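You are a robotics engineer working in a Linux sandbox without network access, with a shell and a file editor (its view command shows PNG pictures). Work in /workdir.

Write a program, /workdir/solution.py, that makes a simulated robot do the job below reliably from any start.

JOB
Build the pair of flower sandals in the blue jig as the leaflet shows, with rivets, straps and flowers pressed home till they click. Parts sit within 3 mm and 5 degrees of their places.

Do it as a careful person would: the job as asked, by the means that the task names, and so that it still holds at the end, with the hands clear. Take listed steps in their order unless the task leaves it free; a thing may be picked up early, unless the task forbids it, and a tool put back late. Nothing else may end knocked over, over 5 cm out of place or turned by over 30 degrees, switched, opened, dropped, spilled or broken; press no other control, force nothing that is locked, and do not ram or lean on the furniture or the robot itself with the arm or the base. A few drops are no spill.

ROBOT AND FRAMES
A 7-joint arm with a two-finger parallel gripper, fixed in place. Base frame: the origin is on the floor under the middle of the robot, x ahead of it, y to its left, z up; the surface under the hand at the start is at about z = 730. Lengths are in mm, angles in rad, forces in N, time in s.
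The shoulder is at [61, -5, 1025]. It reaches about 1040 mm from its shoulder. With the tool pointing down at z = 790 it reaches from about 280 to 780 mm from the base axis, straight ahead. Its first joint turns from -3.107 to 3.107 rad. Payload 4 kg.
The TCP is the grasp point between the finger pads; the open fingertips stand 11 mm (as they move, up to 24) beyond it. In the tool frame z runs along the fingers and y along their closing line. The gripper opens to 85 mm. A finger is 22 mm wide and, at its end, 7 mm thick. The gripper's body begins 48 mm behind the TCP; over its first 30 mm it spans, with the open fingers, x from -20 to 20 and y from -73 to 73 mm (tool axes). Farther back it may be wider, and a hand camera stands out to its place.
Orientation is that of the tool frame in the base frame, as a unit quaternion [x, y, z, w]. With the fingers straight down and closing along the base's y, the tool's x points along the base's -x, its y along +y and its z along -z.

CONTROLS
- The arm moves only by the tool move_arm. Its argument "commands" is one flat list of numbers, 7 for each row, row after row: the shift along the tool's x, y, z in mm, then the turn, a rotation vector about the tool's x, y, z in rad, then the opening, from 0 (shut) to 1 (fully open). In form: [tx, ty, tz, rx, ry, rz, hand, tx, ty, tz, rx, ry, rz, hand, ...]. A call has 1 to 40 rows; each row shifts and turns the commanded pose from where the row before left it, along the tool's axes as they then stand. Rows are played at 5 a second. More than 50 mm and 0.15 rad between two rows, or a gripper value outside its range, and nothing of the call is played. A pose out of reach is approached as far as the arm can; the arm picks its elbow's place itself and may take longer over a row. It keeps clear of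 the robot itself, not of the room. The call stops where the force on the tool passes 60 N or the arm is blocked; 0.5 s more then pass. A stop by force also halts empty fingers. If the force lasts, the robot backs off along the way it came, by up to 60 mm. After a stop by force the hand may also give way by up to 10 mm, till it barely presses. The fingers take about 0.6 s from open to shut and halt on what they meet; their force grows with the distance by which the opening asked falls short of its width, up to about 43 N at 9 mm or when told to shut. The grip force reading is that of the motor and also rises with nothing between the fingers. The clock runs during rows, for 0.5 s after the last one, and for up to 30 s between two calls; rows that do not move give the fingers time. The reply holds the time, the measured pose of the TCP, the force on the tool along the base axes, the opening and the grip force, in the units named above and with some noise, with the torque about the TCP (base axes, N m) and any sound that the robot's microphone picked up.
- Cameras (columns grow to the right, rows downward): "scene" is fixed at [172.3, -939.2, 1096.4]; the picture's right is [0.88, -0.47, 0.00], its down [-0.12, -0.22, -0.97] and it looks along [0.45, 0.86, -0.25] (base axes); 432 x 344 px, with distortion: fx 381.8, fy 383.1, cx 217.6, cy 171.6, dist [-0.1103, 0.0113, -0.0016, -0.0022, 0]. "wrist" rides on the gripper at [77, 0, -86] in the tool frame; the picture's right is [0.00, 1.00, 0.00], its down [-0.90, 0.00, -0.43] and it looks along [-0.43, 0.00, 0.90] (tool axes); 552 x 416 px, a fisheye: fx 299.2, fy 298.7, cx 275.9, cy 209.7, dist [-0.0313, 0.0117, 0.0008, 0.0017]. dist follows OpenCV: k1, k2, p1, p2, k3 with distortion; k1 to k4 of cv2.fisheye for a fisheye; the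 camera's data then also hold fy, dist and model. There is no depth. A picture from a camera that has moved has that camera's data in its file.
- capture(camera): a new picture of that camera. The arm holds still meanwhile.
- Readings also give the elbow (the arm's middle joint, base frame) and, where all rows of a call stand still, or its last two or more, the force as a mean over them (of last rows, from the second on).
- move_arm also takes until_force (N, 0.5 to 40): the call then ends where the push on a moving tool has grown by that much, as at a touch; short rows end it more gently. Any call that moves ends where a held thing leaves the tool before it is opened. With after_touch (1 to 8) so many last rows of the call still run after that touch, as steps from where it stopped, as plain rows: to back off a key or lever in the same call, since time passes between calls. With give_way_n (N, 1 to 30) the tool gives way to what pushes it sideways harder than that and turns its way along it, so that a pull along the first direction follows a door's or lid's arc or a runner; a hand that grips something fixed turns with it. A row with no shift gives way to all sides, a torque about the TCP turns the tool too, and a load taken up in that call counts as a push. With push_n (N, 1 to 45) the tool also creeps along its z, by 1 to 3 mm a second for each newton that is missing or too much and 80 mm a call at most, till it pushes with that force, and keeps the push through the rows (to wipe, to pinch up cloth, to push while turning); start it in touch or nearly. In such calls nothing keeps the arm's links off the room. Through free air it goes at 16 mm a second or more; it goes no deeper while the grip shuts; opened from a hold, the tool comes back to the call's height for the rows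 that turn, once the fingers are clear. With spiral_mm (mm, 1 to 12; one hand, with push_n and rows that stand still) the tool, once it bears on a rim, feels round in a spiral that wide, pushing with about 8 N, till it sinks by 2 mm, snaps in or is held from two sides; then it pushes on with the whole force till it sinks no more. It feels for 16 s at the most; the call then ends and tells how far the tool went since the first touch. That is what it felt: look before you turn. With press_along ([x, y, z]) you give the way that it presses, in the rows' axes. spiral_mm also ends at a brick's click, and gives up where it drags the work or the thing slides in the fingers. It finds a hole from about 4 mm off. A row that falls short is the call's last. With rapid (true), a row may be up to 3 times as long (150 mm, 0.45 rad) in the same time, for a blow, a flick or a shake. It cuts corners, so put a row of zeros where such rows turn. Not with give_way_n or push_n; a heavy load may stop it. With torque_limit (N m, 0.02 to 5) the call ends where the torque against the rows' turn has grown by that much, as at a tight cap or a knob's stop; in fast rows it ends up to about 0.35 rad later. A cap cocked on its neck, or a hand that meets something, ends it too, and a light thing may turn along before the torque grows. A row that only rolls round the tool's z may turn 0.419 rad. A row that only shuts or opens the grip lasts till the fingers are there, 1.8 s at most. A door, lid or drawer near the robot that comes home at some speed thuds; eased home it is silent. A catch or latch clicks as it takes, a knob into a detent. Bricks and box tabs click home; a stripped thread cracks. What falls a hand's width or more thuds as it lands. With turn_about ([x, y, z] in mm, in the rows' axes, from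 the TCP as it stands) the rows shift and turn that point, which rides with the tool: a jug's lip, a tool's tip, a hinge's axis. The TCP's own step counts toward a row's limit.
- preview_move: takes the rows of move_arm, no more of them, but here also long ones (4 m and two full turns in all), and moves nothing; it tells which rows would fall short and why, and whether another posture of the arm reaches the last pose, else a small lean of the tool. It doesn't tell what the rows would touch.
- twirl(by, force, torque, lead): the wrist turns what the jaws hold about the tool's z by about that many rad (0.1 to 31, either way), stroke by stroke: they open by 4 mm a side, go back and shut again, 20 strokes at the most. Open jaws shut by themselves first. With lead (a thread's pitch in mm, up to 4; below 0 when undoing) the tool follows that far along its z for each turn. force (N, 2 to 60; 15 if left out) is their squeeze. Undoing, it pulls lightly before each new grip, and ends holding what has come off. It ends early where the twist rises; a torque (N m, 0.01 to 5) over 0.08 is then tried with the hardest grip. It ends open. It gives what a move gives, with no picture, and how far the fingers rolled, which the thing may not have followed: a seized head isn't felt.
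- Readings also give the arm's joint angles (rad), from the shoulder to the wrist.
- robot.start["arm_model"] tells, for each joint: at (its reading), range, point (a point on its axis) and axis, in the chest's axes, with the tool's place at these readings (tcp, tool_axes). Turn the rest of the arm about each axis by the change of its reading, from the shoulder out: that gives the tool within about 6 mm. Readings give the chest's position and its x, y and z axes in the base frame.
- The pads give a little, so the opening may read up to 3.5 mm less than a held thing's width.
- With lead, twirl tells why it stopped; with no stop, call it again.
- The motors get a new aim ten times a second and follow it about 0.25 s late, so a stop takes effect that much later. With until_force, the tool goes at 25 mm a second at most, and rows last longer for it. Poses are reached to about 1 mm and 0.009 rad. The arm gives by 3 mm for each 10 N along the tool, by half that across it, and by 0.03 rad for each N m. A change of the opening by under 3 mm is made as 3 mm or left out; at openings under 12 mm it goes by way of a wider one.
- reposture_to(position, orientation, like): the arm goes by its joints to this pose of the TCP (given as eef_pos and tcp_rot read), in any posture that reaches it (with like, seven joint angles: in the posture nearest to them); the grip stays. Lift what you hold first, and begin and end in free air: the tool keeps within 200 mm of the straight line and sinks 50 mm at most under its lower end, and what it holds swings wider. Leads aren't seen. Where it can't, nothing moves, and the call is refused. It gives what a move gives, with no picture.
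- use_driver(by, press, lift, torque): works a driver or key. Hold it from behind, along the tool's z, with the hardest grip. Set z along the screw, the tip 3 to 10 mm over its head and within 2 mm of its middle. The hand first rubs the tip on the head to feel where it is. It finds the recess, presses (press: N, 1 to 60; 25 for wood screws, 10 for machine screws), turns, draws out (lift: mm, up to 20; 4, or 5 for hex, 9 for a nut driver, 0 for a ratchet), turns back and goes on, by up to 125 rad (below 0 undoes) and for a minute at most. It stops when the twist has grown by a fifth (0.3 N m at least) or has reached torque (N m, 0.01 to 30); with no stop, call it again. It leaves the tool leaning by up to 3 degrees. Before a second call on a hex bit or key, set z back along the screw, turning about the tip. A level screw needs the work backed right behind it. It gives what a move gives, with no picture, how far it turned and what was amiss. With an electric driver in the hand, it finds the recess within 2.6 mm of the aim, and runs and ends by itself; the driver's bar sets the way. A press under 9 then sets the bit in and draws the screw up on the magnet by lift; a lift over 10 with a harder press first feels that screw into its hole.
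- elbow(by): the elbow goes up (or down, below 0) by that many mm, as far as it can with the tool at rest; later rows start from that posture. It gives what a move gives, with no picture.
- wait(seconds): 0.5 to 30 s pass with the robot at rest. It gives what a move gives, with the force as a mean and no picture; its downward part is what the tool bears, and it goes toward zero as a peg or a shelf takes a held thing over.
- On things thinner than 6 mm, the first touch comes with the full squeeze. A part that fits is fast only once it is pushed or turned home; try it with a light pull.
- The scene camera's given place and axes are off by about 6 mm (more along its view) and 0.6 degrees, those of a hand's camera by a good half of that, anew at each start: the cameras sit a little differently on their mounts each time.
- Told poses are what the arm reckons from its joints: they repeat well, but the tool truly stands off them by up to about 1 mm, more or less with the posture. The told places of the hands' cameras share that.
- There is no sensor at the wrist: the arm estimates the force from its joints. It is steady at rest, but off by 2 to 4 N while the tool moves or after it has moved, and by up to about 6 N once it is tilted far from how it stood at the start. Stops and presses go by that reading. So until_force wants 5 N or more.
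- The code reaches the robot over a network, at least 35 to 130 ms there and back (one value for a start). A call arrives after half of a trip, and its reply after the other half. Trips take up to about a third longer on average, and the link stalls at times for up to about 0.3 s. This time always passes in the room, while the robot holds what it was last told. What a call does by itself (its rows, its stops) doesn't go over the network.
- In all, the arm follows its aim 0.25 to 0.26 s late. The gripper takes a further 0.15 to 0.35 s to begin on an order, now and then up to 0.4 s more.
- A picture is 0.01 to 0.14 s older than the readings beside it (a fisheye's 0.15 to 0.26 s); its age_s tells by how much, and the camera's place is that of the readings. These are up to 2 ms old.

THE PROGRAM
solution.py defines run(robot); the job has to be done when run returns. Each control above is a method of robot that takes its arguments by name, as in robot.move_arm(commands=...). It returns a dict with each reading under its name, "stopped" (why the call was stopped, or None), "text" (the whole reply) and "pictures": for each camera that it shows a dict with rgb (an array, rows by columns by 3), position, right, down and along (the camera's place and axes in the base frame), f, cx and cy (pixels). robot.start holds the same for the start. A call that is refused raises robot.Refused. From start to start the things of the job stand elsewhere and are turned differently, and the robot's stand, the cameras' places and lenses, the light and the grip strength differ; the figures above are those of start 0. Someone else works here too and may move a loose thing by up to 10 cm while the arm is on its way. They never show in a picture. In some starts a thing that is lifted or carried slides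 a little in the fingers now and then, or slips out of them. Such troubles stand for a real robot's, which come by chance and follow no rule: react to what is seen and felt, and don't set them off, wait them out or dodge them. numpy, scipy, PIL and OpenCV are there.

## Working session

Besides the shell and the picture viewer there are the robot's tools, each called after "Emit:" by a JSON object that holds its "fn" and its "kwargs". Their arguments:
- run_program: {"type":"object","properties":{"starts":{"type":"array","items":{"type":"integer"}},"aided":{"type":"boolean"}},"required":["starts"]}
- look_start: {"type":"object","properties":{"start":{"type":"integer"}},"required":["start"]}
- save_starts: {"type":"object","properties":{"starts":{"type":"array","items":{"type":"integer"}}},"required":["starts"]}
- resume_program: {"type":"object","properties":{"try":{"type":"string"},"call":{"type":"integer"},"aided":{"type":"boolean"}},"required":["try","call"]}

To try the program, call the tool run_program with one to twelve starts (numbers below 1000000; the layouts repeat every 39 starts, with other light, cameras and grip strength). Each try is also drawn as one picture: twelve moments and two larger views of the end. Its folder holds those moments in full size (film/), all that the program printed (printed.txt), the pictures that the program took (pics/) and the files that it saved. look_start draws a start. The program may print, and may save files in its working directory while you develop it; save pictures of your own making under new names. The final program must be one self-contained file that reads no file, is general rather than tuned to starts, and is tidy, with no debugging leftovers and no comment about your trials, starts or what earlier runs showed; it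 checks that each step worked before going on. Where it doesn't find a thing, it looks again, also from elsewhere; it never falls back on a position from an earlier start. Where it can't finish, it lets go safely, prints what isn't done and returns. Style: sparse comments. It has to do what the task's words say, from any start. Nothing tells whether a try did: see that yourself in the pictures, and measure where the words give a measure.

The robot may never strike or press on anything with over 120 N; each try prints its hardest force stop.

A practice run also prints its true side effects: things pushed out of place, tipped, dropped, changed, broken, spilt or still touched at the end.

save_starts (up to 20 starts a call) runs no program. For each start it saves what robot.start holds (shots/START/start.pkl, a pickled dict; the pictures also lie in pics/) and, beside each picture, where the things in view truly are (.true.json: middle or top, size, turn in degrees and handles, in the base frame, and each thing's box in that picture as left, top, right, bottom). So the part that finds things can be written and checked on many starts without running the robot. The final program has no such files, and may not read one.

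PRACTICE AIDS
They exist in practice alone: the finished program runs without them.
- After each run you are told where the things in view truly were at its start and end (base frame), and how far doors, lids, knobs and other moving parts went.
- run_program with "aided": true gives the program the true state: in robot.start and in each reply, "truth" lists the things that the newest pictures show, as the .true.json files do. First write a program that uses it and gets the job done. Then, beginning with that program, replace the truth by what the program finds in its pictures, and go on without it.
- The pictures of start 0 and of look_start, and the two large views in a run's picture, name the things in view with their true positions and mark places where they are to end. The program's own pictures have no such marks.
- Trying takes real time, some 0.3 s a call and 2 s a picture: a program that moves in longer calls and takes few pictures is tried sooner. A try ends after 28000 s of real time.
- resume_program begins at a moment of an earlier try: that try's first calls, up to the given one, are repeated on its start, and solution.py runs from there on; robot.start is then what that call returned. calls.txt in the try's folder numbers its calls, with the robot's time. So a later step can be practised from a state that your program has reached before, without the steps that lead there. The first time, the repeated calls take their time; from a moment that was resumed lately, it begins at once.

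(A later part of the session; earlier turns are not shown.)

```bash
cd /workdir && cat src/g_table.py src/h_see.py src/e_parts.py
```

```text
# ---------------------------------------------------------------- the bench

class Table:
    """The fixed things, the jig and the parts, and the heights that they make up."""
    LOW, HIGH = np.array([-480, -720]), np.array([320, 720])

    def __init__(self, jig):
        self.origin, self.jig = jig[:3, 3].copy(), jig
        self.loose, self.fitted, self.mistakes = [], [], []
        self.board, self.bench = self.origin[2] + BOARD_Z, self.origin[2] + BENCH_Z
        x, y = np.meshgrid(*(np.arange(a, b) for a, b in zip(self.LOW, self.HIGH)), indexing='ij')
        z = np.where((x >= BOARD[0]) & (x <= BOARD[1] + 12) & (abs(y) <= BOARD[2]), BOARD_Z, BENCH_Z)
        self.ground = (z + self.origin[2]).astype(np.float32)
        z[(x >= BOARD[1] - 2) & (z == BOARD_Z)] += 16
        z[(abs(x - BLOCK[0]) < 5) & (abs(abs(y) - BLOCK[1]) < 9)] += 26
        z[np.hypot(x - PEG[0], abs(y) - PEG[1]) < 10.5] += 8
        z[np.hypot(x - PEG[0], abs(y) - PEG[1]) < 4] += 5
        z += np.clip((x - 148) * 3.5, 0, np.where(abs(y) < 380, 330, 70))
        z[y > 595], z[y < -590] = 500, 0
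        self.fixed = (z + self.origin[2]).astype(np.float32)

    def cell(self, P):
        ij = np.clip(P[..., :2] - (self.origin[:2] + self.LOW - 0.5), 0, self.HIGH - self.LOW - 1).astype(np.int32)
        return ij[..., 0], ij[..., 1]

    def paint(self, heights, mesh, T):
        P = apply(T, mesh.surface)
        P = P[np.argsort(P[:, 2])]
        heights[self.cell(P)] = np.maximum(heights[self.cell(P)], P[:, 2])

    def heights(self, base, without=None):
        heights = base.copy()
        self.paint(heights, JIG, self.jig)
        for part in self.loose + self.fitted:
            if part is not without:
                self.paint(heights, part.mesh, part.pose)
        return heights

    def even_under(self, P):
        levels = self.ground[self.cell(P[:, None] + 2 * np.vstack([np.eye(3)[:2], -np.eye(3)[:2]]))]
        return np.ptp(levels) < 1

    def lies_flat(self, part):
        return self.even_under(apply(part.pose, part.mesh.V)) and np.linalg.norm(part.to_rest()) < 0.12

    def screens(self, place, without=None):
        """The parts that may hide something at the place."""
        return [(p.mesh, p.pose) for p in self.loose + self.fitted
                if p is not without and np.linalg.norm(p.centre - place) < p.mesh.radius + 70]

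    def move_jig(self, jig):
        for part in self.fitted:
            part.pose = jig @ inv(self.jig) @ part.pose
        self.jig = jig

    def missing(self, key):
        return sum(p.key == key for p in self.loose + self.fitted) < KINDS[key[0]].count

    def mistaken(self, part):
        return sum(p.key == part.key and np.linalg.norm(p.centre - part.centre) < 6 for p in self.mistakes) > 1


@functools.cache
def hand_points():
    """Points on the hand as (place, share of the half width, share of the gap, share of the fingertip), fingers first."""
    def grid(xs, ys, zs):
        return list(itertools.product(xs, ys, zs))

    fingers, body = [], []
    for s in (1, -1):
        for out in (0, 1 / 3, 2 / 3, 1):
            fingers += [(x, s * 7.5 * out, z, s, s * out, 1) for x, _, z in
                        grid((-11, -5.5, 0, 5.5, 11), [0], [0]) + grid((-11, 11), [0], (-5, -11, -18, -25, -32, -39))]
        fingers += [(x, s * y, z, s, s, 1) for x, _, z in grid((-8, -3, 3, 8), [0], (-7, -14, -22, -32)) for y in [min(14, 9.5 - z / 4)]]
        fingers += [(x, s * y, z, s, s, 1) for x, y, z in grid((-14, -7, 0, 7, 14), (0, 7, 14, 21), [-42])]
        body += [(x, s * y, z, s, s, 1) for x, y, z in grid((-14, 0, 14), (0, 13, 27), [-54])]
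        body += [(x, s * y, z, s / 2, s / 2, 0) for x, y, z in grid((-18, 0, 18), (0, 16, 32, 48), (-48, -62, -76))]
    fixed = [(*xy, z) for z in np.arange(-74, -330, -17) for xy in circle(43, n=16)]
    fixed += grid((55, 70, 85, 100), (-16, 0, 16), (-78, -98, -118)) + grid((55, 70, 86), np.linspace(-45, 45, 7), (-142, -160, -178, -196))
    return np.array(fingers + body + [(*p, 0, 0, 0) for p in fixed], np.float32), len(fingers)


class Room:
    """Tests poses of the hand and of parts against the heights."""

    def __init__(self, table, without=None):
        self.table, self.heights = table, table.heights(table.fixed, without)
        self.near = cv2.dilate(self.heights, np.ones((3, 3), np.uint8))
        self.wide = cv2.dilate(self.heights, cv2.getStructuringElement(cv2.MORPH_ELLIPSE, (19, 19)))

    def hand(self, T, width, gap, roomy=False):
        """How high the hand clears things at each pose T, while it closes by gap a side to width."""
        table, n = hand_points()
        width = np.broadcast_to(width, len(T)).astype(np.float32)
        P = np.repeat(table[None, :, :3], len(T), 0)
        P[..., 1] += width[:, None] / 2 * table[:, 3] + gap * table[:, 4]
        P[..., 2] += fingertip(width)[:, None] * table[:, 5]
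        P = P @ T[:, :3, :3].swapaxes(1, 2).astype(np.float32) + T[:, None, :3, 3].astype(np.float32)
        fingers = P[:, :n, 2] - (self.wide if roomy else self.near)[self.table.cell(P[:, :n])]
        return np.minimum(fingers.min(1), (P[:, n:, 2] - self.wide[self.table.cell(P[:, n:])]).min(1) - 4)

    def part(self, mesh, T):
        """How high a part clears things at each pose T."""
        P = mesh.surface[::len(mesh.surface) // 400 + 1] @ T[..., :3, :3].swapaxes(-1, -2) + T[..., None, :3, 3]
        return np.min(P[..., 2] - self.wide[self.table.cell(P)], -1)

    def spots(self, radius, near, shoulder, count):
        """Bare places on the board, within easy reach."""
        table = self.table
        bare = cv2.distanceTransform((np.abs(self.heights - table.board) < 0.5).astype(np.uint8), cv2.DIST_L2, 5)[::5, ::5]
        xy = np.stack(np.meshgrid(*(np.arange(a, b, 5) for a, b in zip(table.LOW, table.HIGH)), indexing='ij'), -1) + table.origin[:2]
        reach = np.linalg.norm(xy - shoulder[:2], axis=2)
        merit = (np.minimum(bare - radius, 55) - 0.03 * np.linalg.norm(xy - near[:2], axis=2)
                 - 0.25 * np.maximum(np.abs(reach - 520) - 40, 0))
        merit[bare < 0.5 * radius + 12] = -np.inf
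        found = []
        while len(found) < count and np.isfinite(merit.max()):
            found.append(xy[np.unravel_index(merit.argmax(), merit.shape)])
            merit[np.linalg.norm(xy - found[-1], axis=2) < 90] = -np.inf
        return found


# ---------------------------------------------------------------- finding things

def find_jig(view, low, high, cell, yaws=(0,)):
    """The jig as one view shows it, or None."""
    relief = Relief([view], low, high, cell)
    matches = relief.matches(Template(JIG, np.eye(4), count=150), JIG_TOP, np.ones(relief.xy.shape[:2], bool), 0.15, 3, yaws)
    fits = [Fit(JIG, T, [view], [6, 6, 8, 0.015, 0.015, 0.03], (6, 5, 4, 3, 2, 1.5, 1.2, 1)) for _, T in matches]
    best = max(fits, key=lambda f: f.score, default=None)
    return best if best and best.score > 0.42 and best.share > 0.5 else None


def calibrate(lens, views, jig):
    """Finds the lens's error from views of the jig, whose height is known; returns the jig's pose."""
    place = jig[:3, 3]
    seen = [(v, f) for v in views if (f := find_jig(v, place[:2] - 125, place[:2] + 125, 2, [heading(jig[:3, 0])]))]
    if len(seen) < 4:
        return None
    x = np.r_[np.zeros(6), place, heading(jig[:3, 0])]
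    for _ in range(3):
        terms = []
        for view, found in seen:
            doubt = 3 * np.linalg.inv(found.info + 1e-6 * np.eye(6)) + np.diag([0.3, 0.3, 0.3, 0.002, 0.002, 0.002]) ** 2
            terms.append((view.tool @ lens.mount, inv(view.camera) @ found.pose, np.linalg.cholesky(np.linalg.inv(doubt)).T))

        def residuals(x):
            error, J = nudge(np.eye(4), x[:6]), shift(*x[6:9]) @ turn(EZ, x[9])
            misses = [root @ gap(J, told @ error @ local) for told, local, root in terms]
            return np.concatenate([*misses, x[:6] / [5, 5, 6, 0.006, 0.006, 0.006], [(x[8] - place[2]) / 0.1]])

        x = least_squares(residuals, x, loss='soft_l1', f_scale=2, x_scale='jac').x
        lens.error, jig = nudge(np.eye(4), x[:6]), shift(*x[6:9]) @ turn(EZ, x[9])
        seen = [(v, Fit(JIG, jig, [v], [2, 2, 2, 0.01, 0.01, 0.01], (3, 2, 1.2, 1))) for v, _ in seen]
    return jig if np.median([f.score for _, f in seen]) > 0.45 else None


def best_views(views, p, count=3):
    """The views that show the point p best."""
    around = p + 12 * np.vstack([np.eye(3)[:2], -np.eye(3)[:2]])
    merit = [v.shows(v.project(around)).mean() * unit(v.eye - p)[2] / np.linalg.norm(v.eye - p) for v in views]
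    order = np.argsort(merit)[::-1][:count]
    return [views[k] for k in order if merit[k] > 0.4 * merit[order[0]]]


def colour_of(mesh, T, views):
    """The green and blue shares, against red, of the part's upper faces; glare only raises them."""
    A, B, C = (apply(T, mesh.V[mesh.tris[:, k]]) for k in range(3))
    area, P = cross(B - A, C - A)[:, 2], (A + B + C) / 3
    total = np.cumsum(np.maximum(area, 0))
    P = P[np.searchsorted(total, (np.arange(40) + 0.5) / 40 * total[-1])]
    shares = []
    for view in views:
        uv = view.project(P)
        keep = view.shows(uv) & ~mesh.hides(apply(inv(T), view.eye), apply(inv(T), P))
        if keep.sum() > 8:
            rgb = view.sample(uv[keep]) + 1
            shares.append(np.median(rgb[:, 1:] / rgb[:, :1], axis=0))
    return np.min(shares, axis=0) if shares else np.full(2, np.nan)


def colour_fits(name, green, blue):
    yellow = green - blue
    if name in ('cushion', 'toe strap'):
        return green < 0.82 and yellow < 0.15
    if name in ('outsole', 'instep strap'):
        return green > 0.76 and blue > 0.52 and yellow < (0.25 if name == 'outsole' else 0.3)
    return green > 0.55 and yellow > {'rivet': 0.25, 'midsole': 0.2, 'heel strap': 0}.get(name, 0.1)


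@functools.cache
def templates(key, thorough):
    """The part as it usually lies or, if thorough, in all other ways."""
    mesh, kind = MESHES[key], KINDS[key[0]]
    if not thorough:
        tilts = [(rest, 0) for rest in kind.rests if rest >= 0]
        tilts += {'heel strap': [(0, 0)], 'flower': [(55, 0), (55, 30)]}.get(key[0], [])
    elif key[1]:
        tilts = [(14, spin) for spin in (0, 90, 180, 270)] + [(28, 90), (28, 270)]
    else:
        tilts = [(back, spin) for back in range(0, 181, 22) for spin in
                 np.linspace(0, 360 / (kind.turns or 360), int(14 * np.sin(np.radians(back)) / (kind.turns or 99)) + 1, endpoint=False)]
    return [Template(mesh, grounded(mesh, turn(EY, -back) @ turn(EZ, spin)), 360 if back else 360 / (kind.turns or 360),
                     100 if key[1] else 60) for back, spin in tilts]


def judge(key, T, views, spread, sigmas=(3, 2, 1.5, 1.2), screens=()):
    """The part fitted from T; its evidence is the length of outline found beyond what chance gives."""
    mesh = MESHES[key]
    fit = Fit(mesh, T, views, spread, sigmas, screens=screens)
    likely = fit.share > 0.35 and colour_fits(key[0], *colour_of(mesh, fit.pose, views))
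    return Part(key, fit.pose, fit.score * likely, (fit.score - 0.35) * fit.length)


def refit(table, part, views):
    """The loose part as close views show it, or None if it isn't there."""
    screens = table.screens(part.centre, part)
    starts = [(part.pose, (3, 2, 1.5, 1.2, 1, 1)), (part.pose, (7, 5, 3, 2, 1.5, 1.2, 1, 1))]
    if not table.lies_flat(part):
        starts += [(part.turned(0.17 * axis), (5, 4, 3, 2, 1.5, 1.2, 1, 1)) for axis in (EX, -EX, EY, -EY)]
    spread = [4, 4, 3, 0.15, 0.15, 0.15]
    seen = max((judge(part.key, T, views, spread, sigmas, screens) for T, sigmas in starts), key=lambda p: p.score)
    if table.lies_flat(seen):
        level = judge(part.key, seen.turned(seen.to_rest()), views, [2, 2, 2, 0.002, 0.002, 0.05], (2, 1.5, 1.2, 1), screens)
        seen = level if level.score > seen.score - 0.03 else seen
    return seen if seen.score > 0.5 else None


def detect(table, views, low, high, keys, thorough):
    """The parts of the given kinds that the views show between two corners, apart from those already known."""
    low, high = np.maximum(low, table.origin[:2] + (-275, -580)), np.minimum(high, table.origin[:2] + (140, 580))
    if np.any(high - low < 10):
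        return []
    relief = Relief(views, low - 70, high + 70)
    inside = np.all((relief.xy >= low) & (relief.xy <= high), axis=2)
    taken = cv2.dilate(table.heights(table.ground), np.ones((3, 3), np.uint8))
    under = taken[table.cell(relief.xy)]
    on_board = np.abs(under - table.board) < 1
    floors = [(table.board, on_board), (table.board - 5, ndimage.minimum_filter(under, 9) < table.board - 1)]
    floors += [(z, np.abs(under - z - 1.5) < 3.6) for z in (table.board + LAYER, *(table.origin[2] + LAYER * np.arange(4)))]
    candidates = []
    for key in keys:
        kind = KINDS[key[0]]
        matches = [match for template in templates(key, thorough)
                   for floor, allowed in floors + [(table.board + 8, on_board)] * (key[0] == 'cushion')
                   for match in relief.matches(template, floor, allowed & inside, 0.4, 2 if thorough else 2 * kind.count + 2)]
        spread = [4, 4, 4, 0.2, 0.2, 0.2] if thorough else [4, 4, 3, 0.1, 0.1, 0.2] if kind.turns else [4, 4, 2, 0.03, 0.03, 0.01]
        for _, T in sorted(matches, key=lambda m: -m[0])[:40 if thorough else 6 * kind.count + 4]:
            candidates.append(judge(key, T, best_views(views, apply(T, MESHES[key].centre)), spread))
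    found = []
    for part in sorted(candidates, key=lambda p: -p.evidence):
        P = apply(part.pose, part.mesh.surface)
        if part.score > 0.48 and np.mean(P[:, 2] < taken[table.cell(P)] - 3) < 0.2:
            found.append(part)
            for d in ((0, 0, 4), (2, 0, 4), (-2, 0, 4), (0, 2, 4), (0, -2, 4)):
                table.paint(taken, part.mesh, shift(*d) @ part.pose)
    return found


def take_stock(table, views, low, high, wanted=None):
    """Forgets the loose parts that the views show to be gone, and adds the missing ones that they show."""
    for part in list(table.loose):
        near = best_views(views, part.centre)
        if near and np.all((part.centre[:2] > low) & (part.centre[:2] < high)):
            fit = Fit(part.mesh, part.pose, near, [2, 2, 2, 0.05, 0.05, 0.05], (2, 1.5), screens=table.screens(part.centre, part))
            if fit.share > 0.6 and fit.score < 0.45:
                table.loose.remove(part)
    for thorough in (False, True):
        keys = [key for key in MESHES if table.missing(key) and (not thorough or key == wanted)]
        for part in detect(table, views, low, high, keys, thorough) if keys else []:
            if table.missing(part.key) and not table.mistaken(part):
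                table.loose.insert(0 if part.key == wanted and part.score > 0.6 else len(table.loose), part)
# ---------------------------------------------------------------- the kit
# Part frames: x toward the toe, y to the left, z up, origin underneath. Side is +1 left, -1 right.

SOLE = np.array([
    (-62.9, 0.8), (-59.9, -11.1), (-50.4, -19.0), (-38.6, -22.6), (-26.3, -23.3), (-14.0, -21.2), (-1.8, -21.2),
    (9.8, -25.8), (21.4, -29.7), (33.8, -30.6), (46.0, -29.0), (57.9, -25.5), (67.2, -17.6), (69.8, -5.4),
    (66.0, 6.2), (57.3, 15.1), (47.3, 22.3), (36.3, 27.8), (24.2, 30.2), (11.9, 28.7), (-0.2, 26.1),
    (-12.4, 24.6), (-24.8, 24.5), (-37.1, 23.1), (-48.9, 19.6), (-59.0, 12.4)])
RIM = np.array([
    (-65.6, 35.1), (-52.5, 24.8), (-36.2, 21.0), (-19.7, 19.1), (-3.0, 17.2), (13.6, 14.9), (30.2, 14.1),
    (46.8, 16.1), (62.0, 23.2), (68.8, 38.0), (64.9, 54.1), (52.9, 65.8), (38.7, 74.7), (22.8, 79.2),
    (6.1, 78.0), (-10.5, 75.8), (-27.1, 74.1), (-43.6, 71.5), (-59.1, 65.2), (-68.1, 51.6)])
POCKET = (-3.2, 46.8)
POST = 36.8
LAYER = 8.0
# x, y, half the distance between the two slots, their length
SLOTS = {'heel strap': (-32.9, 0.0, 17.2, 12.9), 'instep strap': (-3.0, 2.0, 17.2, 14.8),
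         'toe strap': (30.9, -1.6, 22.9, 16.8)}
# The fixed things, from the middle of the jig's top.
JIG_TOP = 753.0
BOARD_Z, BENCH_Z = -14.0, -23.0
BOARD = (-256, 120, 442)
BLOCK = (-141.5, 370)
PEG = (-200.2, 55)
YELLOW, PINK = np.array([1, 0, -1]), np.array([1, -1, 0])


def sole_mesh(kind, side):
    solids, holes = [prism(mirrored(smooth(SOLE, 64), side), 0, LAYER)], []
    for x, top in ((-POST, 32), (POST, 28)):
        if kind == 'outsole':
            solids.append(lathe([(4, LAYER), (4, top - 1.5), (3, top)], (x, 0), 12))
        else:
            holes.append(circle(4.45, (x, 0), 12))
    if kind == 'footbed':
        holes += [rectangle(x, side * y + s * half, length, 4) for x, y, half, length in SLOTS.values() for s in (1, -1)]
    return Mesh(solids, 2.5, [ring(hole, LAYER) for hole in holes])


def midsole_face(side):
    """From close by, the yellow face inside its teal border is what stands out."""
    outline = mirrored(smooth(SOLE, 64), side)
    face = [(outline - 1.85 * normals(outline))[::-1], circle(4.75, (-POST, 0), 16), circle(4.75, (POST, 0), 16)]
    return Mesh([prism(outline, 0, LAYER)], 2.0, [ring(loop, LAYER) for loop in face], YELLOW, only_marks=True)


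def jig_mesh():
    solids = [prism(rectangle(0, 0, 173.7, 193.1), BOARD_Z, 0)]
    for side in (1, -1):
        inner = mirrored(smooth(RIM, 56), side)
        outer = inner + 2.7 * normals(inner)
        solids.append(([ring(outer, 0), ring(outer, 4.3), ring(inner, 4.3), ring(inner, 0)], False))
    return Mesh(solids, 3.0)


def band(path, low, high, order):
    n = 1.68 * normals(path, False)
    corners = [np.c_[path + s * n, edge] for s, edge in ((-1, low), (-1, high), (1, high), (1, low))]
    return np.stack(corners, 1)[..., order], True


def tabs(half, width, height):
    return [([ring(rectangle(0, s * half, width - 1.4, 2.4), 0), ring(rectangle(0, s * half, width, 3.36), 1.5),
              ring(rectangle(0, s * half, width, 3.36), height)], True) for s in (1, -1)]


def arch_mesh(profile, tab, widths, extra=(), tint=None):
    profile = np.array(profile)
    path = smooth(np.vstack([profile, profile[-2::-1] * (-1, 1)]), 23, False)
    width = np.interp(path[:, 1], (8, path[:, 1].max()), widths)
    return Mesh([band(path, -width / 2, width / 2, [2, 0, 1]), *tabs(profile[0, 0], tab, 8), *extra], tint=tint)


def heel_mesh():
    profile = np.array([(6, 17.25), (-1, 17.25), (-7.9, 17.0), (-14.9, 15.2), (-21.9, 10.0), (-25.7, 0)])
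    path = smooth(np.vstack([profile, profile[-2::-1] * (1, -1)]), 21, False)
    return Mesh([band(path, np.full(21, 26.0), np.full(21, 39.5), [0, 1, 2]), *tabs(17.25, 11.6, 26)])


def flower_mesh():
    star = circle(1, n=24) * np.tile([13.8, 11.7, 9.9, 11.7], 6)[:, None]
    hub, heart = prism(circle(4.5, n=12), 0, 3.5), lathe([(4.7, 9.3), (4.2, 10.8), (2, 12)], n=12)
    return Mesh([hub, prism(star, 3.5, 9.3), heart], 1.5, tint=YELLOW)


JIG = jig_mesh()
MESHES = {(kind, side): sole_mesh(kind, side) for kind in ('outsole', 'midsole', 'footbed') for side in (1, -1)}
MESHES.update({(kind, 0): mesh for kind, mesh in {
    'cushion': Mesh([prism(circle(14.5, n=28), 0, 4)], 2.5, [ring(circle(4.6, n=12), 4)], PINK),
    'rivet': Mesh([lathe([(4.2, 5), (4.2, 0), (7.7, 0), (7.7, 6.2), (5, 7.4), (2, 8)])], 1.5, tint=YELLOW),
    'heel strap': heel_mesh(),
    'instep strap': arch_mesh([(17.25, 8), (17.1, 15), (16, 26), (12.8, 36.9), (7.3, 43.3), (0, 44.6)], 14.1, (13.5, 16.3)),
    'toe strap': arch_mesh([(22.9, 8), (22.5, 14), (20.3, 21.9), (15.2, 28.1), (7.9, 31), (0, 31.7)], 15.8, (15, 19),
                           [lathe([(2, 33.4), (2, 37.5)], n=8)], PINK),
    'flower': flower_mesh()}.items()})
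CLOSE_UPS = {**MESHES, **{('midsole', side): midsole_face(side) for side in (1, -1)}}


@dataclasses.dataclass
class Kind:
    """What is known about a sort of part."""
    count: int
    patches: list           # where the pads may take it: x, half length, z low, z high
    entry: float            # the height over its seat at which it meets the work
    presses: list           # where the fingertips press it home: x, y, z, opening
    short: float = 1.5      # the height over its seat at which it is let go
    rests: tuple = (0,)     # how it can lie: degrees tilted back about y
    turns: int = 1          # how many turns about z look alike; 0 if round
    squash: float = 0.0     # how much narrower it gets in the grip
    clicks: bool = True
    width: float = None


SOLE_PATCHES = [(-12, 6, 0, 8), (-28, 6, 0, 8), (27, 6, 0, 8)]
SOLE_PRESSES = [(0, 0, LAYER, 0)]
KINDS = {
    'outsole': Kind(1, SOLE_PATCHES, 4.3, SOLE_PRESSES, 3, squash=11, clicks=False),
    'midsole': Kind(1, SOLE_PATCHES, 24, SOLE_PRESSES, squash=6, clicks=False),
    'footbed': Kind(1, SOLE_PATCHES, 16, SOLE_PRESSES, clicks=False),
    'cushion': Kind(2, [(0, 1, 0, 4)], 8, [(0, 0, 4, 14)], 1.8, turns=0, clicks=False, width=29),
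    'rivet': Kind(4, [(0, 1, 0, 6.5)], 4, [(0, 0, 8, 0)], turns=0, width=15.9),
    'heel strap': Kind(2, [(0, 5.5, 6, 36)], 8, [(-2, 0, 39.5, 28.5), (-1, 15, 39.5, 0), (-1, -15, 39.5, 0)],
                       rests=(50,), width=38.6),
    'instep strap': Kind(2, [(0, 6.5, 0, 18)], 8, [(0, 0, 46.3, 0)], rests=(86, -86, 0), turns=2, width=37.6),
    'toe strap': Kind(2, [(0, 7, 0, 15)], 8, [(0, 0, 33.3, 12.5)], rests=(86, -86, 0), turns=2, width=49.1),
    'flower': Kind(2, [(0, 1, 3.5, 9.3)], 4.1, [(0, 0, 12, 0)], turns=6, width=24.8)}


def grounded(mesh, T):
    """The mesh turned as in T, with its middle over the origin and its lowest point at that level."""
    return shift(*-apply(T, mesh.centre)[:2], -apply(T, mesh.V)[:, 2].min()) @ T


class Part:
    def __init__(self, key, T, score=0.0, evidence=0.0):
        self.key, self.pose, self.score, self.evidence = key, T, score, evidence
        self.name, self.kind, self.mesh, self.close_up = key[0], KINDS[key[0]], MESHES[key], CLOSE_UPS[key]
        self.inspected = False

    @property
    def centre(self):
        return apply(self.pose, self.mesh.centre)

    def turned(self, w):
        """Its pose after the turn w about its middle."""
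        return shift(*self.centre) @ pose(R=rotation(w)) @ shift(*-self.centre) @ self.pose

    def to_rest(self):
        """The least turn that lays it in one of the ways that it can lie."""
        up = max((self.pose[:3, :3] @ turn(EY, rest)[:3, 2] for rest in self.kind.rests), key=lambda v: v[2])
        return unit(cross(up, EZ) + 1e-9 * EX) * np.arccos(np.clip(up[2], -1, 1))

    def misfit(self, seat):
        """How far it is from the seat: sideways and upward in mm, tilted and turned in degrees."""
        T, turns = inv(seat) @ self.pose, self.kind.turns
        turned = ((heading(T[:3, 0]) * turns + 180) % 360 - 180) / max(turns, 1)
        return np.hypot(T[0, 3], T[1, 3]), T[2, 3], tilt(T), abs(turned)

    def is_over(self, seat):
        aside, high, tilted, turned = self.misfit(seat)
        return aside < 3.2 and -4 < high < self.kind.entry + 2 and tilted < 9 and turned < 4.5
```

```bash
cd /workdir && cat src/i_plan.py; cat dbg.py lim.py build.py
```

```text
# ---------------------------------------------------------------- grasps and regrasps

WIDE_GAP, TIGHT_GAP = 8.0, 4.0


class Grasps:
    """The ways to hold a part: tool poses in its frame, with their widths and how poor each is."""

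    def __init__(self, key):
        kind, points = KINDS[key[0]], MESHES[key].surface[::len(MESHES[key].surface) // 1500 + 1]
        spins = range(0, 360, 30) if kind.turns in (0, 6) else (0,)
        rows = []
        for (x, half, low, high), lean in itertools.product(kind.patches, range(-180, 180, 10 if kind.clicks and len(spins) == 1 else 15)):
            patch = box_points((x - half, x + half), (0, 0), (low, high), 9)[::-1]
            span = min(high - low, 14)
            for yaw, slide in itertools.product((0, 180), (0, -4, 4, -8, 8)):
                base = shift(x, 0, (low + high) / 2) @ turn(EY, lean) @ hand_pose((slide, 0, 0), yaw)
                on_pad, around = apply(inv(base), patch), apply(inv(base), points)
                for depth in np.arange(on_pad[:, 2].min() + 2.5, on_pad[:, 2].max() + 3, span / 6):
                    covered = np.mean((np.abs(on_pad[:, 0]) < 10.5) & (on_pad[:, 2] < depth) & (on_pad[:, 2] > depth - 36))
                    between = around[(np.abs(around[:, 0]) < 11) & (around[:, 2] < depth) & (around[:, 2] > depth - 38), 1]
                    if covered * (high - low) < 2.4 or len(between) < 10:
                        continue
                    width = kind.width or np.ptp(between) + 0.4
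                    offset = shift(0, 0 if kind.width else (between.max() + between.min()) / 2, depth - fingertip(width))
                    if width < 66 and not self.fouls(apply(inv(offset), around), width):
                        poor = 2.5 * max(0, 1 - covered * (high - low) / span) ** 2 + (slide / 10) ** 2 + 0.4 * (x != kind.patches[0][0])
                        rows += [(turn(EZ, spin) @ base @ offset, width, poor) for spin in spins]
        self.poses, self.widths, self.poor = (np.array(c) for c in zip(*rows))

    @staticmethod
    def fouls(P, width):
        x, y, z = np.abs(P[:, 0]), np.abs(P[:, 1]), P[:, 2]
        return np.any((z < -68) | ((z < -42) & (x < -13 - 0.9 * z)) | ((z < fingertip(width) - 40) & (x < 21) & (y > width / 2 - 7)))


grasps_of = functools.cache(Grasps)


@dataclasses.dataclass
class Move:
    """One pick and put. The target is the part's pose at the end: in the jig if final, else on the board."""
    grasp: np.ndarray
    width: float
    gap: float
    target: np.ndarray
    final: bool = False
    rough: bool = False


def spans(Q, cells, shape):
    """The least and greatest y of the points between the pads, for each place of the fingertips on a 2 mm grid."""
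    ends = []
    for sign in (-1, 1):
        most = np.full(shape, -999.0)
        np.maximum.at(most, tuple(cells.T), sign * Q[:, 1])
        ends.append(sign * np.maximum.accumulate(ndimage.maximum_filter1d(most, 11, axis=0), axis=1))
    return ends


def pinches(Q):
    """Where the pads can close on the points Q, given in the tool's axes: rows of x, y, depth, width and cost."""
    origin = Q[:, [0, 2]].min(0) - (16, 4)
    cells = ((Q[:, [0, 2]] - origin) / 2).astype(int)
    shape = cells.max(0) + (8, 3)
    x, depth = np.meshgrid(*(o + 2 * np.arange(n) + d for o, n, d in zip(origin, shape, (1, 2))), indexing='ij')
    whole, left, right = (spans(Q[m], cells[m], shape) for m in (slice(None), Q[:, 1] < 0, Q[:, 1] >= 0))
    rows = []
    for (low, high), allowed, extra in ((whole, True, 0), *((wall, right[0] - left[1] > 25, 0.5) for wall in (left, right))):
        width = high - low
        change = ndimage.maximum_filter(width, (5, 3)) - ndimage.minimum_filter(width, (5, 3))
        good = allowed & (width > 2.5) & (width < 72) & (change < 6) & (depth < origin[1] + 40)
        cost = extra + change / 4 + np.maximum(width - 38, 0) / 15 + (x / 20) ** 2 + np.maximum(0, 3 - (depth - origin[1] - 4) / 7)
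        rows.append(np.stack([x, (low + high) / 2, depth, width, cost], -1)[good])
    return np.vstack(rows)


class Planner:
    REGRASP = 4.0

    def __init__(self, kin, table, part, shunned=()):
        self.kin, self.part, self.room, self.shunned = kin, part, Room(table, part), shunned
        self.grasps = grasps_of(part.key)
        self.poor = self.grasps.poor.copy()
        for G in shunned:
            self.poor += 3 * (np.abs(self.grasps.poses[:, :3, :3] - G[:3, :3]).max((1, 2)) < 0.1) * (
                np.linalg.norm(self.grasps.poses[:, :3, 3] - G[:3, 3], axis=1) < 10)

    def effort(self, T, among, steepest=68, lift=30):
        """What each grasp costs with the part at T (infinite where it can't be had), and the gap that it leaves."""
        cost, gaps = np.full(len(self.poor), np.inf), np.full(len(self.poor), TIGHT_GAP)
        index = np.flatnonzero(among)
        tools = T @ self.grasps.poses[index]
        pitch, roll = np.degrees(np.arccos(np.clip(-tools[:, 2, 2], -1, 1))), np.abs(tools[:, 2, 1])
        keep = (pitch < steepest) & (roll < 0.36)
        index, tools, extra = index[keep], tools[keep], ((pitch / 50) ** 3 + 8 * roll ** 2)[keep]
        if len(index):
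            extra += np.maximum(self.kin.postures(tools)[1], self.kin.postures(shift(z=lift) @ tools)[1])
            keep = np.isfinite(extra)
            index, tools, extra = index[keep], tools[keep], extra[keep]
        for k in range(0, len(index), 300):
            i, t, e = index[k:k + 300], tools[k:k + 300], extra[k:k + 300]
            fits = self.room.hand(t, self.grasps.widths[i], TIGHT_GAP) > 0.7
            i, t, e = i[fits], t[fits], e[fits]
            roomy = self.room.hand(t, self.grasps.widths[i], WIDE_GAP + 1) > 0.7
            cost[i], gaps[i] = e + 0.8 * ~roomy, np.where(roomy, WIDE_GAP, TIGHT_GAP)
        return cost, gaps

    def into_jig(self, goal, among):
        """The cost of each grasp at the goal, and which of the goal's look-alike poses it takes."""
        kind = self.part.kind
        poses = [goal @ turn(EZ, a) for a in np.linspace(0, 360, kind.turns or 12, endpoint=False)]
        costs = []
        for T in poses:
            tools = T @ self.grasps.poses
            facing = tools[:, :3, 0] @ goal[:3, 0]
            cost = self.effort(shift(z=kind.short) @ T, among & ((facing > 0.4) | (len(poses) < 3)), 33)[0]
            costs.append(cost + 12 * (1 + tools[:, 2, 2]) + 0.7 * (1 - facing))
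        return np.min(costs, 0), [poses[k] for k in np.argmin(costs, 0)]

    def stages(self, count):
        mesh, table = self.part.mesh, self.room.table
        for xy in self.room.spots(mesh.radius, (self.part.centre + table.origin) / 2, self.kin.shoulder, count):
            for rest, yaw in itertools.product(self.part.kind.rests, range(0, 360, 30)):
                T = shift(*xy, table.board) @ turn(EZ, yaw) @ grounded(mesh, turn(EY, -rest))
                if self.room.part(mesh, T) > -0.5:
                    yield T

    def plan(self, goal, direct=True):
        """The first move of the cheapest way to the goal, or None."""
        everything = np.ones(len(self.poor), bool)
        here, gaps = self.effort(self.part.pose, everything)
        here += self.poor
        if not np.isfinite(here).any():
            return None
        last, goals = self.into_jig(goal, everything)
        k = np.argmin(here + last)
        best, move = (here + last)[k] if direct else np.inf, Move(self.grasps.poses[k], self.grasps.widths[k], gaps[k], goals[k], True)
        for count in (2, 6):
            if best < self.REGRASP + 1 or (count > 2 and np.isfinite(best)):
                break
            stages = list(self.stages(count))
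            if not stages:
                break
            there = np.array([self.effort(T, everything)[0] for T in stages])
            onward = last
            for _ in range(3):
                value = np.min(there + self.poor + onward, 1) + self.REGRASP
                onward = np.minimum(last, np.min(there + value[:, None], 0))
            total = here + there + value[:, None]
            s, k = np.unravel_index(total.argmin(), total.shape)
            if total[s, k] < best:
                best, move = total[s, k], Move(self.grasps.poses[k], self.grasps.widths[k], gaps[k], stages[s], False)
        return move if np.isfinite(best) else None

    def holds(self):
        """Ways to take the part however it lies, the best for each way of the hand: (cost, grasp, width)."""
        part = self.part
        P = apply(part.pose, part.mesh.surface[::len(part.mesh.surface) // 4000 + 1])
        found = []
        for yaw, pitch in itertools.product(range(0, 360, 10), (-30, -15, -6, 0, 6, 15, 25, 35, 45, 58)):
            base = hand_pose(part.centre, yaw, pitch)
            Q = apply(inv(base), P)
            rows = pinches(Q)
            rows = rows[np.argsort(rows[:, 4])[:400]]
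            if not len(rows):
                continue
            tools = np.array([base @ shift(x, y, depth - fingertip(width)) for x, y, depth, width, _ in rows])
            cost = rows[:, 4] + (pitch / 45) ** 2 + np.maximum(self.kin.postures(tools)[1], self.kin.postures(shift(z=30) @ tools)[1])
            index = np.flatnonzero(np.isfinite(cost))
            index = index[self.room.hand(tools[index], rows[index, 3], TIGHT_GAP) > 0.7]
            for k in sorted(index, key=cost.__getitem__)[:1]:
                G = inv(part.pose) @ tools[k]
                if not Grasps.fouls(apply(inv(tools[k]), P), max(rows[k, 3], 40)):
                    found.append((cost[k] + 2 * sum(apart(G, S)[1] < 25 for S in self.shunned), G, rows[k, 3]))
        return sorted(found, key=lambda hold: hold[0])[:30]

    def set_aside(self, holds):
        """The cheapest move onto the bare board with one of the holds, which leaves the part as level as may be."""
        part, table = self.part, self.room.table
        w, targets, costs = part.to_rest(), [], []
        for xy in self.room.spots(part.mesh.radius, (part.centre + table.origin) / 2, self.kin.shoulder, 3):
            for share, yaw in itertools.product((1, 0.8, 0.6, 0.4, 0), range(0, 360, 30)):
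                targets.append(shift(*xy, table.board) @ grounded(part.mesh, turn(EZ, yaw) @ part.turned(share * w)))
                costs.append(((1 - share) * np.linalg.norm(w) / 0.5) ** 2 - min(self.room.part(part.mesh, targets[-1]), 0))
        best, move = np.inf, None
        for cost, G, width in holds if targets else []:
            tools = np.array(targets) @ G
            drop = np.maximum(0, 0.7 - self.room.hand(tools, width, TIGHT_GAP))
            tools[:, 2, 3] += drop
            total = cost + np.array(costs) + drop / 4 + 3 * (1 + tools[:, 2, 2]) + self.kin.postures(tools)[1]
            k = total.argmin()
            if total[k] < best:
                best, move = total[k], Move(G, width, TIGHT_GAP, shift(z=drop[k]) @ targets[k], rough=True)
        return move

    def ease(self, P):
        """How handy a place is for a part made of the points P."""
        table = self.room.table
        reach = np.linalg.norm(P[:, :2].mean(0) - self.kin.shoulder[:2])
        return (min(self.free[table.cell(P)].min(), 20) / 8 + table.even_under(P)
                - max(0, reach - 600) / 40 - max(0, 380 - reach) / 30)

    def free(self):
        """The distance to the nearest thing that stands on the bench."""
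        return cv2.distanceTransform((self.room.heights - self.room.table.ground < 1).astype(np.uint8), cv2.DIST_L2, 5)

    def drag(self):
        """A pose of the shut fingertips on the part and a way to draw it to a handier place, or None."""
        part, table = self.part, self.room.table
        P = apply(part.pose, part.mesh.surface[::len(part.mesh.surface) // 600 + 1])
        sunk, near = np.min(P[:, 2] - table.ground[table.cell(P)]), self.free[table.cell(P)].min()
        ways = []
        for way in map(bearing, range(0, 360, 15)):
            if np.min(P[:, 2] - table.ground[table.cell(P + 8 * way)]) > sunk - 2.5:
                for length in range(10, 150, 10):
                    there = P + length * way
                    if self.free[table.cell(there)].min() < min(near, 5) or there[:, 0].mean() < table.origin[0] + BOARD[0] + 30:
                        break
                    ways.append((self.ease(there) - self.ease(P) - length / 150, length * way))
        top = apply(part.pose, part.mesh.V)
        points = (apply(part.pose, [(x, 0, LAYER) for x in (-54, -20, 0, 20, 56)]) if part.key[1]
                  else [top[top[:, 2] > top[:, 2].max() - 1].mean(0)])
        tools, costs = map(np.array, zip(*[
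            (hand_pose(p, yaw, pitch) @ shift(x, 0, -fingertip(0)), (pitch / 30) ** 2 + abs(x) / 10 + np.linalg.norm(p - part.centre) / 60)
            for p in points for yaw in range(0, 360, 10) for pitch in (-30, -15, -6, 0, 6, 15, 25, 35, 45, 55)
            for x in ((-8, 0, 8) if abs(pitch) < 10 else [11 * np.sign(pitch)])]))
        costs += self.kin.postures(shift(z=15) @ tools)[1]
        for gain, way in sorted(ways, key=lambda w: -w[0])[:40]:
            total = costs + self.kin.postures(shift(*way) @ tools)[1]
            for share in np.linspace(0, 1, 9):
                index = np.flatnonzero(np.isfinite(total))
                total[index[self.room.hand(shift(*share * way) @ tools[index], 0, 0) < 2]] = np.inf
            if gain > 0.2 and np.isfinite(total.min()):
                return tools[total.argmin()], way
        return None
import pickle as _pk, time as _time, os as _os
np.set_printoptions(precision=1, suppress=True, linewidth=200)
_LOG = []; _T0 = _time.time(); _S = {'arm': None, 'pic': 0, 'calls': 0}
def note(*a):
    arm = _S['arm']; t = arm.reading.get('time', 0) if arm else 0
    with open('log.txt', 'a') as f: print('%4.0f c%d' % (t, _S['calls']), *a, file=f)
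def ps(T): return '%s y%.1f t%.1f' % (T[:3, 3], heading(T[:3, 0]), tilt(T))
def hs(T): return '%s yaw %.0f pitch %.0f' % (T[:3, 3], heading(T[:3, 0]), np.degrees(np.arcsin(T[2, 0])))
def ds(A, B):
    d = gap(A, B); return '%s %s' % (d[:3], np.degrees(d[3:]))
class _Robot:
    def __init__(s, r): s._r = r
    def __getattr__(s, n):
        v = getattr(s._r, n)
        if n in ('start', 'Refused') or not callable(v): return v
        def call(**k):
            out = v(**k); _S['calls'] += 1
            if n == 'capture': _S['truth'] = out.get('truth')
            extra = [l for l in out['text'].split('\n') if l.split(':')[0] not in ('time', 'eef_pos', 'tcp_rot', 'force', 'moment', 'gripper_width', 'gripper_force', 'joint angles', 'elbow', 'chest position', 'chest axes', 'mean force', 'taken', 'truth') and not l.startswith('joints allow') and 'as much as was asked' not in l and l.strip()]
            if extra or n not in ('move_arm', 'capture'): note('      !', n, [e[:170] for e in extra])
            return out
        return call
def _wrap(cls, name, after=None, before=None):
    f = getattr(cls, name) if cls else globals()[name]
    def g(*a, **k):
        b = before(*a, **k) if before else None
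        r = f(*a, **k)
        if after: after(r, b, *a, **k)
        return r
    if cls: setattr(cls, name, g)
    else: globals()[name] = g
def _looked(v, b, arm):
    _S['pic'] += 1; v.n = _S['pic']
    cv2.imwrite('v%03d.jpg' % v.n, np.clip(v.rgb[..., ::-1], 0, 255).astype(np.uint8), [1, 96])
    _pk.dump(('truth', v.n, _S.get('truth')), open('events.pkl', 'ab'))
    _pk.dump(('view', v.n, v.tool, v.opening, v.focal, v.centre, v.dist, arm.lens.mount, arm.lens.error), open('events.pkl', 'ab'))
def _truth(key, T):
    """true minus believed, for the nearest thing of that name"""
    name = {'rivet': 'sole rivet', 'cushion': 'heel cushion', 'flower': 'flower button'}.get(key[0]) or {1: 'left ', -1: 'right ', 0: ''}[key[1]] + key[0]
    c = apply(T, MESHES[key].centre); near = [t for t in _S.get('truth') or [] if t['name'] == name and np.linalg.norm(t['centre'] - c) < 40]
    if not near: return ''
    t = min(near, key=lambda t: np.linalg.norm(t['centre'] - c)); n = KINDS[key[0]].turns
    return 'TRUE %s yaw %.0f tilt %d/%.0f' % (t['centre'] - c, (((t['yaw'] + 90 - heading(T[:3, 0])) * n + 180) % 360 - 180) / max(n, 1), t['tilt'], tilt(T))
def ev(tag, key, T, views, score): _pk.dump(('fit', tag, key, T, [v.n for v in views], score), open('events.pkl', 'ab'))
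def state(job): _pk.dump(('state', _S['calls'], job.table.origin, job.table.jig, [(p.key, p.pose) for p in job.table.loose], [(p.key, p.pose) for p in job.table.fitted], {k: job.table.fitted.index(p) for k, p in job.built.items() if p in job.table.fitted}, job.arm.lens.mount, job.arm.lens.error), open('events.pkl', 'ab'))
_wrap(Arm, 'look', _looked)
_wrap(Job, 'find_work', lambda r, b, j: note('jig', ps(j.table.jig), 'lens', j.arm.lens.error[:3, 3]))
_wrap(Job, 'feel_jig', lambda r, b, j: note('felt', r))
_wrap(Job, 'refind_jig', lambda r, b, j: note('REFIND jig', ps(j.table.jig)))
def _stock(r, b, table, views, low, high, wanted=None):
    note('stock v%d' % views[0].n, wanted, 'gone', [(p.key, p.centre.round()) for p in b if p not in table.loose], 'new', ['%s %s t%.0f %.2f' % (p.key, p.centre.round(), tilt(p.pose), p.score) for p in table.loose if p not in b], 'missing', [k for k in MESHES if table.missing(k)])
    for p in table.loose:
        if p not in b: ev('stock', p.key, p.pose, best_views(views, p.centre), p.score)
_wrap(None, 'take_stock', _stock, lambda table, *a, **k: list(table.loose))
def _refit(r, b, table, part, views):
    note('  refit v%d' % views[-1].n, part.key, ('%.2f %s moved %s' % (r.score, ps(r.pose), ds(part.pose, r.pose))) if r else 'NOT SEEN', _truth(part.key, (r or part).pose)); ev('refit', part.key, (r or part).pose, views, r.score if r else 0)
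_wrap(None, 'refit', _refit)
_wrap(Job, 'do', None, lambda j, s: (note('== STEP', s, 'q', j.arm.joints, 'wall %.0f' % (_time.time() - _T0)), state(j)))
_wrap(Job, 'pick', lambda r, b, *a: r or note('  REPLAN'), lambda j, p, m, pl: note(' pick', p.key, 'final' if m.final else 'rough' if m.rough else 'stage', hs(p.pose @ m.grasp), 'w%.0f g%.0f' % (m.width, m.gap), '->', hs(m.target @ m.grasp)))
_wrap(Job, 'drag', None, lambda j, p, t, w: note(' DRAG', p.key, hs(t), w))
_wrap(Job, 'put_back', None, lambda j: note(' PUT BACK'))
_wrap(Pilot, 'take', lambda r, b, a, p, m: note('  grip %.1f of %.1f f%.0f' % (a.opening, m.width, a.reading['gripper_force']), 'off', ds(inv(m.grasp), a.held.pose)))
_wrap(Pilot, 'lower', lambda r, b, a, T, step=5, force=6: note('  lower f%d left %.1f %s F%s xy%s w%.1f' % (force, r, 'STOP' if a.reading['stopped'] else '', a.force, (a.tool - T)[:2, 3], a.opening)))
_wrap(Arm, 'settle', lambda r, b, a, T, *k: note('  settle', ds(T, a.tool)))
_Fit = Fit; _FITS = []
class Fit(_Fit):
    def __init__(s, mesh, T, views, *a, **k):
        super().__init__(mesh, T, views, *a, **k); s.mesh, s.start = mesh, T; _FITS.append(s); del _FITS[:-12]
def _held(r, b, j, v):
    p = j.arm.held; note('  held v%d' % v.n, r, ' '.join('%.2f' % f.score for f in _FITS), ds(b, p.pose), _truth(p.key, v.tool @ p.pose)); ev('held', p.key, v.tool @ p.pose, [v], max(f.score for f in _FITS)); ev('prior', p.key, b, [], v.n)
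_wrap(Job, 'measure_held', _held, lambda j, v: (_FITS.clear(), j.arm.held.pose)[1])
def _work(r, b, j, v, s):
    note('  work v%d' % v.n, *['%.2f/%.2f %s' % (f.score, f.share, ds(f.start, f.pose)) for f in _FITS]); ev('jig', None, _FITS[0].pose, [v], _FITS[0].score)
    if len(_FITS) > 1: ev('below', j.built[s.below, s.side].key, _FITS[1].pose, [v], _FITS[1].score)
    _S['v'] = v
_wrap(Job, 'measure_work', _work, lambda *a: _FITS.clear())
def _insp(r, b, j, s, p):
    f = max(_FITS[-2:] if p.key[1] else _FITS[-1:], key=lambda f: f.score)
    note('  seated', r, '%.2f/%.2f' % (f.score, f.share), np.array(p.misfit(j.seat(s))), _truth(p.key, p.pose)); ev('seated', p.key, f.pose, [_S['v']], f.score)
_wrap(Job, 'inspect', _insp)
_wrap(Job, 'press', lambda r, b, j, p, seat, spot, f: note('  press', f, 'height %.1f' % r, 'snaps', j.arm.snaps))
_wrap(Pilot, 'push', lambda r, b, a, f, idle: note('  pushed', a.force - idle))
_N = {'trouble': []}
def _tr(s, what, place, part=None): note(' TROUBLE', what, np.array(place).round()); _N['trouble'].append(what.replace('the ', ''))
_wrap(Trouble, '__init__', None, _tr)
_run = run
def run(robot):
    r = _Robot(robot); init = Job.__init__
    def mine(j, robot): init(j, robot); _S['arm'] = j.arm; _S['job'] = j
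    Job.__init__ = mine
    try: (globals().get('custom') or _run)(r)
    except Exception:
        import traceback; note(traceback.format_exc()); print(traceback.format_exc()[-400:])
    j = _S['job']
    try: state(j); j.arm.asked = 85; j.arm.view(j.table.jig[:3, 3] + (0, 0, 20), 200, 0, 25)
    except Exception: pass
    print('fitted', len(j.table.fitted), 't %.0f wall %.0f' % (j.arm.reading['time'], _time.time() - _T0), _N['trouble'])
_li = Lens.__init__
def _lens(s, start):
    if 'wrist' in (start.get('pictures') or {}): return _li(s, start)
    s.mount, s.error = np.eye(4), np.eye(4)
Lens.__init__ = _lens
_tries = [0]
def _limit(j, step, shunned):
    _tries[0] += 1
    if _tries[0] > _N.get('most', 99) + 1.5 * len(j.table.fitted) or len(shunned) > _N.get('each', 99): raise GiveUp('dev limit')
_wrap(Job, 'try_step', None, _limit)
_N.update(most=10, each=4)
import sys,glob
s=''.join(open(f).read() for f in sorted(glob.glob('/workdir/src/*.py')))
for f in sys.argv[1:]: s+='\n'+open(f).read()
open('/workdir/solution.py','w').write(s.rstrip()+'\n')
```

```bash
cd /workdir && ls runs/017_start6 | head -30; grep -n "c4[5-8][0-9]" runs/017_start6/log.txt | cut -c1-260
```

```text
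calls.txt
events.pkl
film
film.png
log.txt
pics
printed.txt
solution.py
v001.jpg
v002.jpg
v003.jpg
v004.jpg
v005.jpg
v006.jpg
v007.jpg
v008.jpg
v009.jpg
v010.jpg
v011.jpg
v012.jpg
v013.jpg
v014.jpg
v015.jpg
v016.jpg
v017.jpg
v018.jpg
v019.jpg
v020.jpg
v021.jpg
v022.jpg
206: 532 c451   lower f8 left -0.7  F[-0.5  1.4 -0.6] xy[-0.6 -0.8] w54.0
207: 534 c452   grip 38.1 of 37.6 f21 off [-0.1 -1.1 -0.8] [-0.1  0.2  0.2]
208: 539 c456   held v76 True 0.59 0.60 0.60 0.60 0.58 0.60 0.60 0.60 [ 0.2  0.7 -0. ] [-0.1 -0.5 -0.9] TRUE [ 0.1 -0.5 -0.5] yaw -0 tilt 2/1
209: 542 c458   lower f8 left 8.4 STOP F[-2.5 -1.3 -0.2] xy[-0.5 -0.3] w38.1
210: 544 c460  pick ('instep strap', 0) final [599.3 240.  769.3] yaw 120 pitch -0 w38 g8 -> [614.9 104.1 799.3] yaw -2 pitch 0
211: 554 c466   refit v78 ('instep strap', 0) 0.59 [599.1 236.8 739.8] y119.4 t5.1 moved [-0.2 -3.3  0.7] [-5.1 -0.3 -0.9] TRUE [-0.   1.2 -0.9] yaw 1 tilt 0/5
212: 559 c468   lower f6 left 1.5  F[ 0.5 -0.6 -1.2] xy[0.7 0.3] w53.2
213: 560 c469   grip 37.5 of 37.6 f20 off [ 0.3 -0.8  1.8] [-0.5 -0.2  0.2]
214: 561 c471       ! move_arm ['heard: pop']
215: 566 c472       ! move_arm ['heard: snap']
216: 569 c474       ! reposture_to []
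217: 573 c477       ! reposture_to []
218: 576 c478  TROUBLE the arm did not get there [615. 103. 793.]
219: 576 c478  PUT BACK
220: 583 c481   lower f6 left 0.8  F[0.3 0.6 2.2] xy[-0.4 -0.4] w38.1
221: 586 c483  pick ('instep strap', 0) final [ 600.6 -130.   769.9] yaw -2 pitch 10 w38 g8 -> [611.1 104.2 799.9] yaw -2 pitch 10
222: 590 c489   refit v80 ('instep strap', 0) 0.57 [ 607.  -130.9  738.8] y-2.7 t0.0 moved [ 2.5 -0.8 -0.2] [ 0.  0. -1.] TRUE [ 0.  -0.1  0. ] yaw 1 tilt 0/0
```

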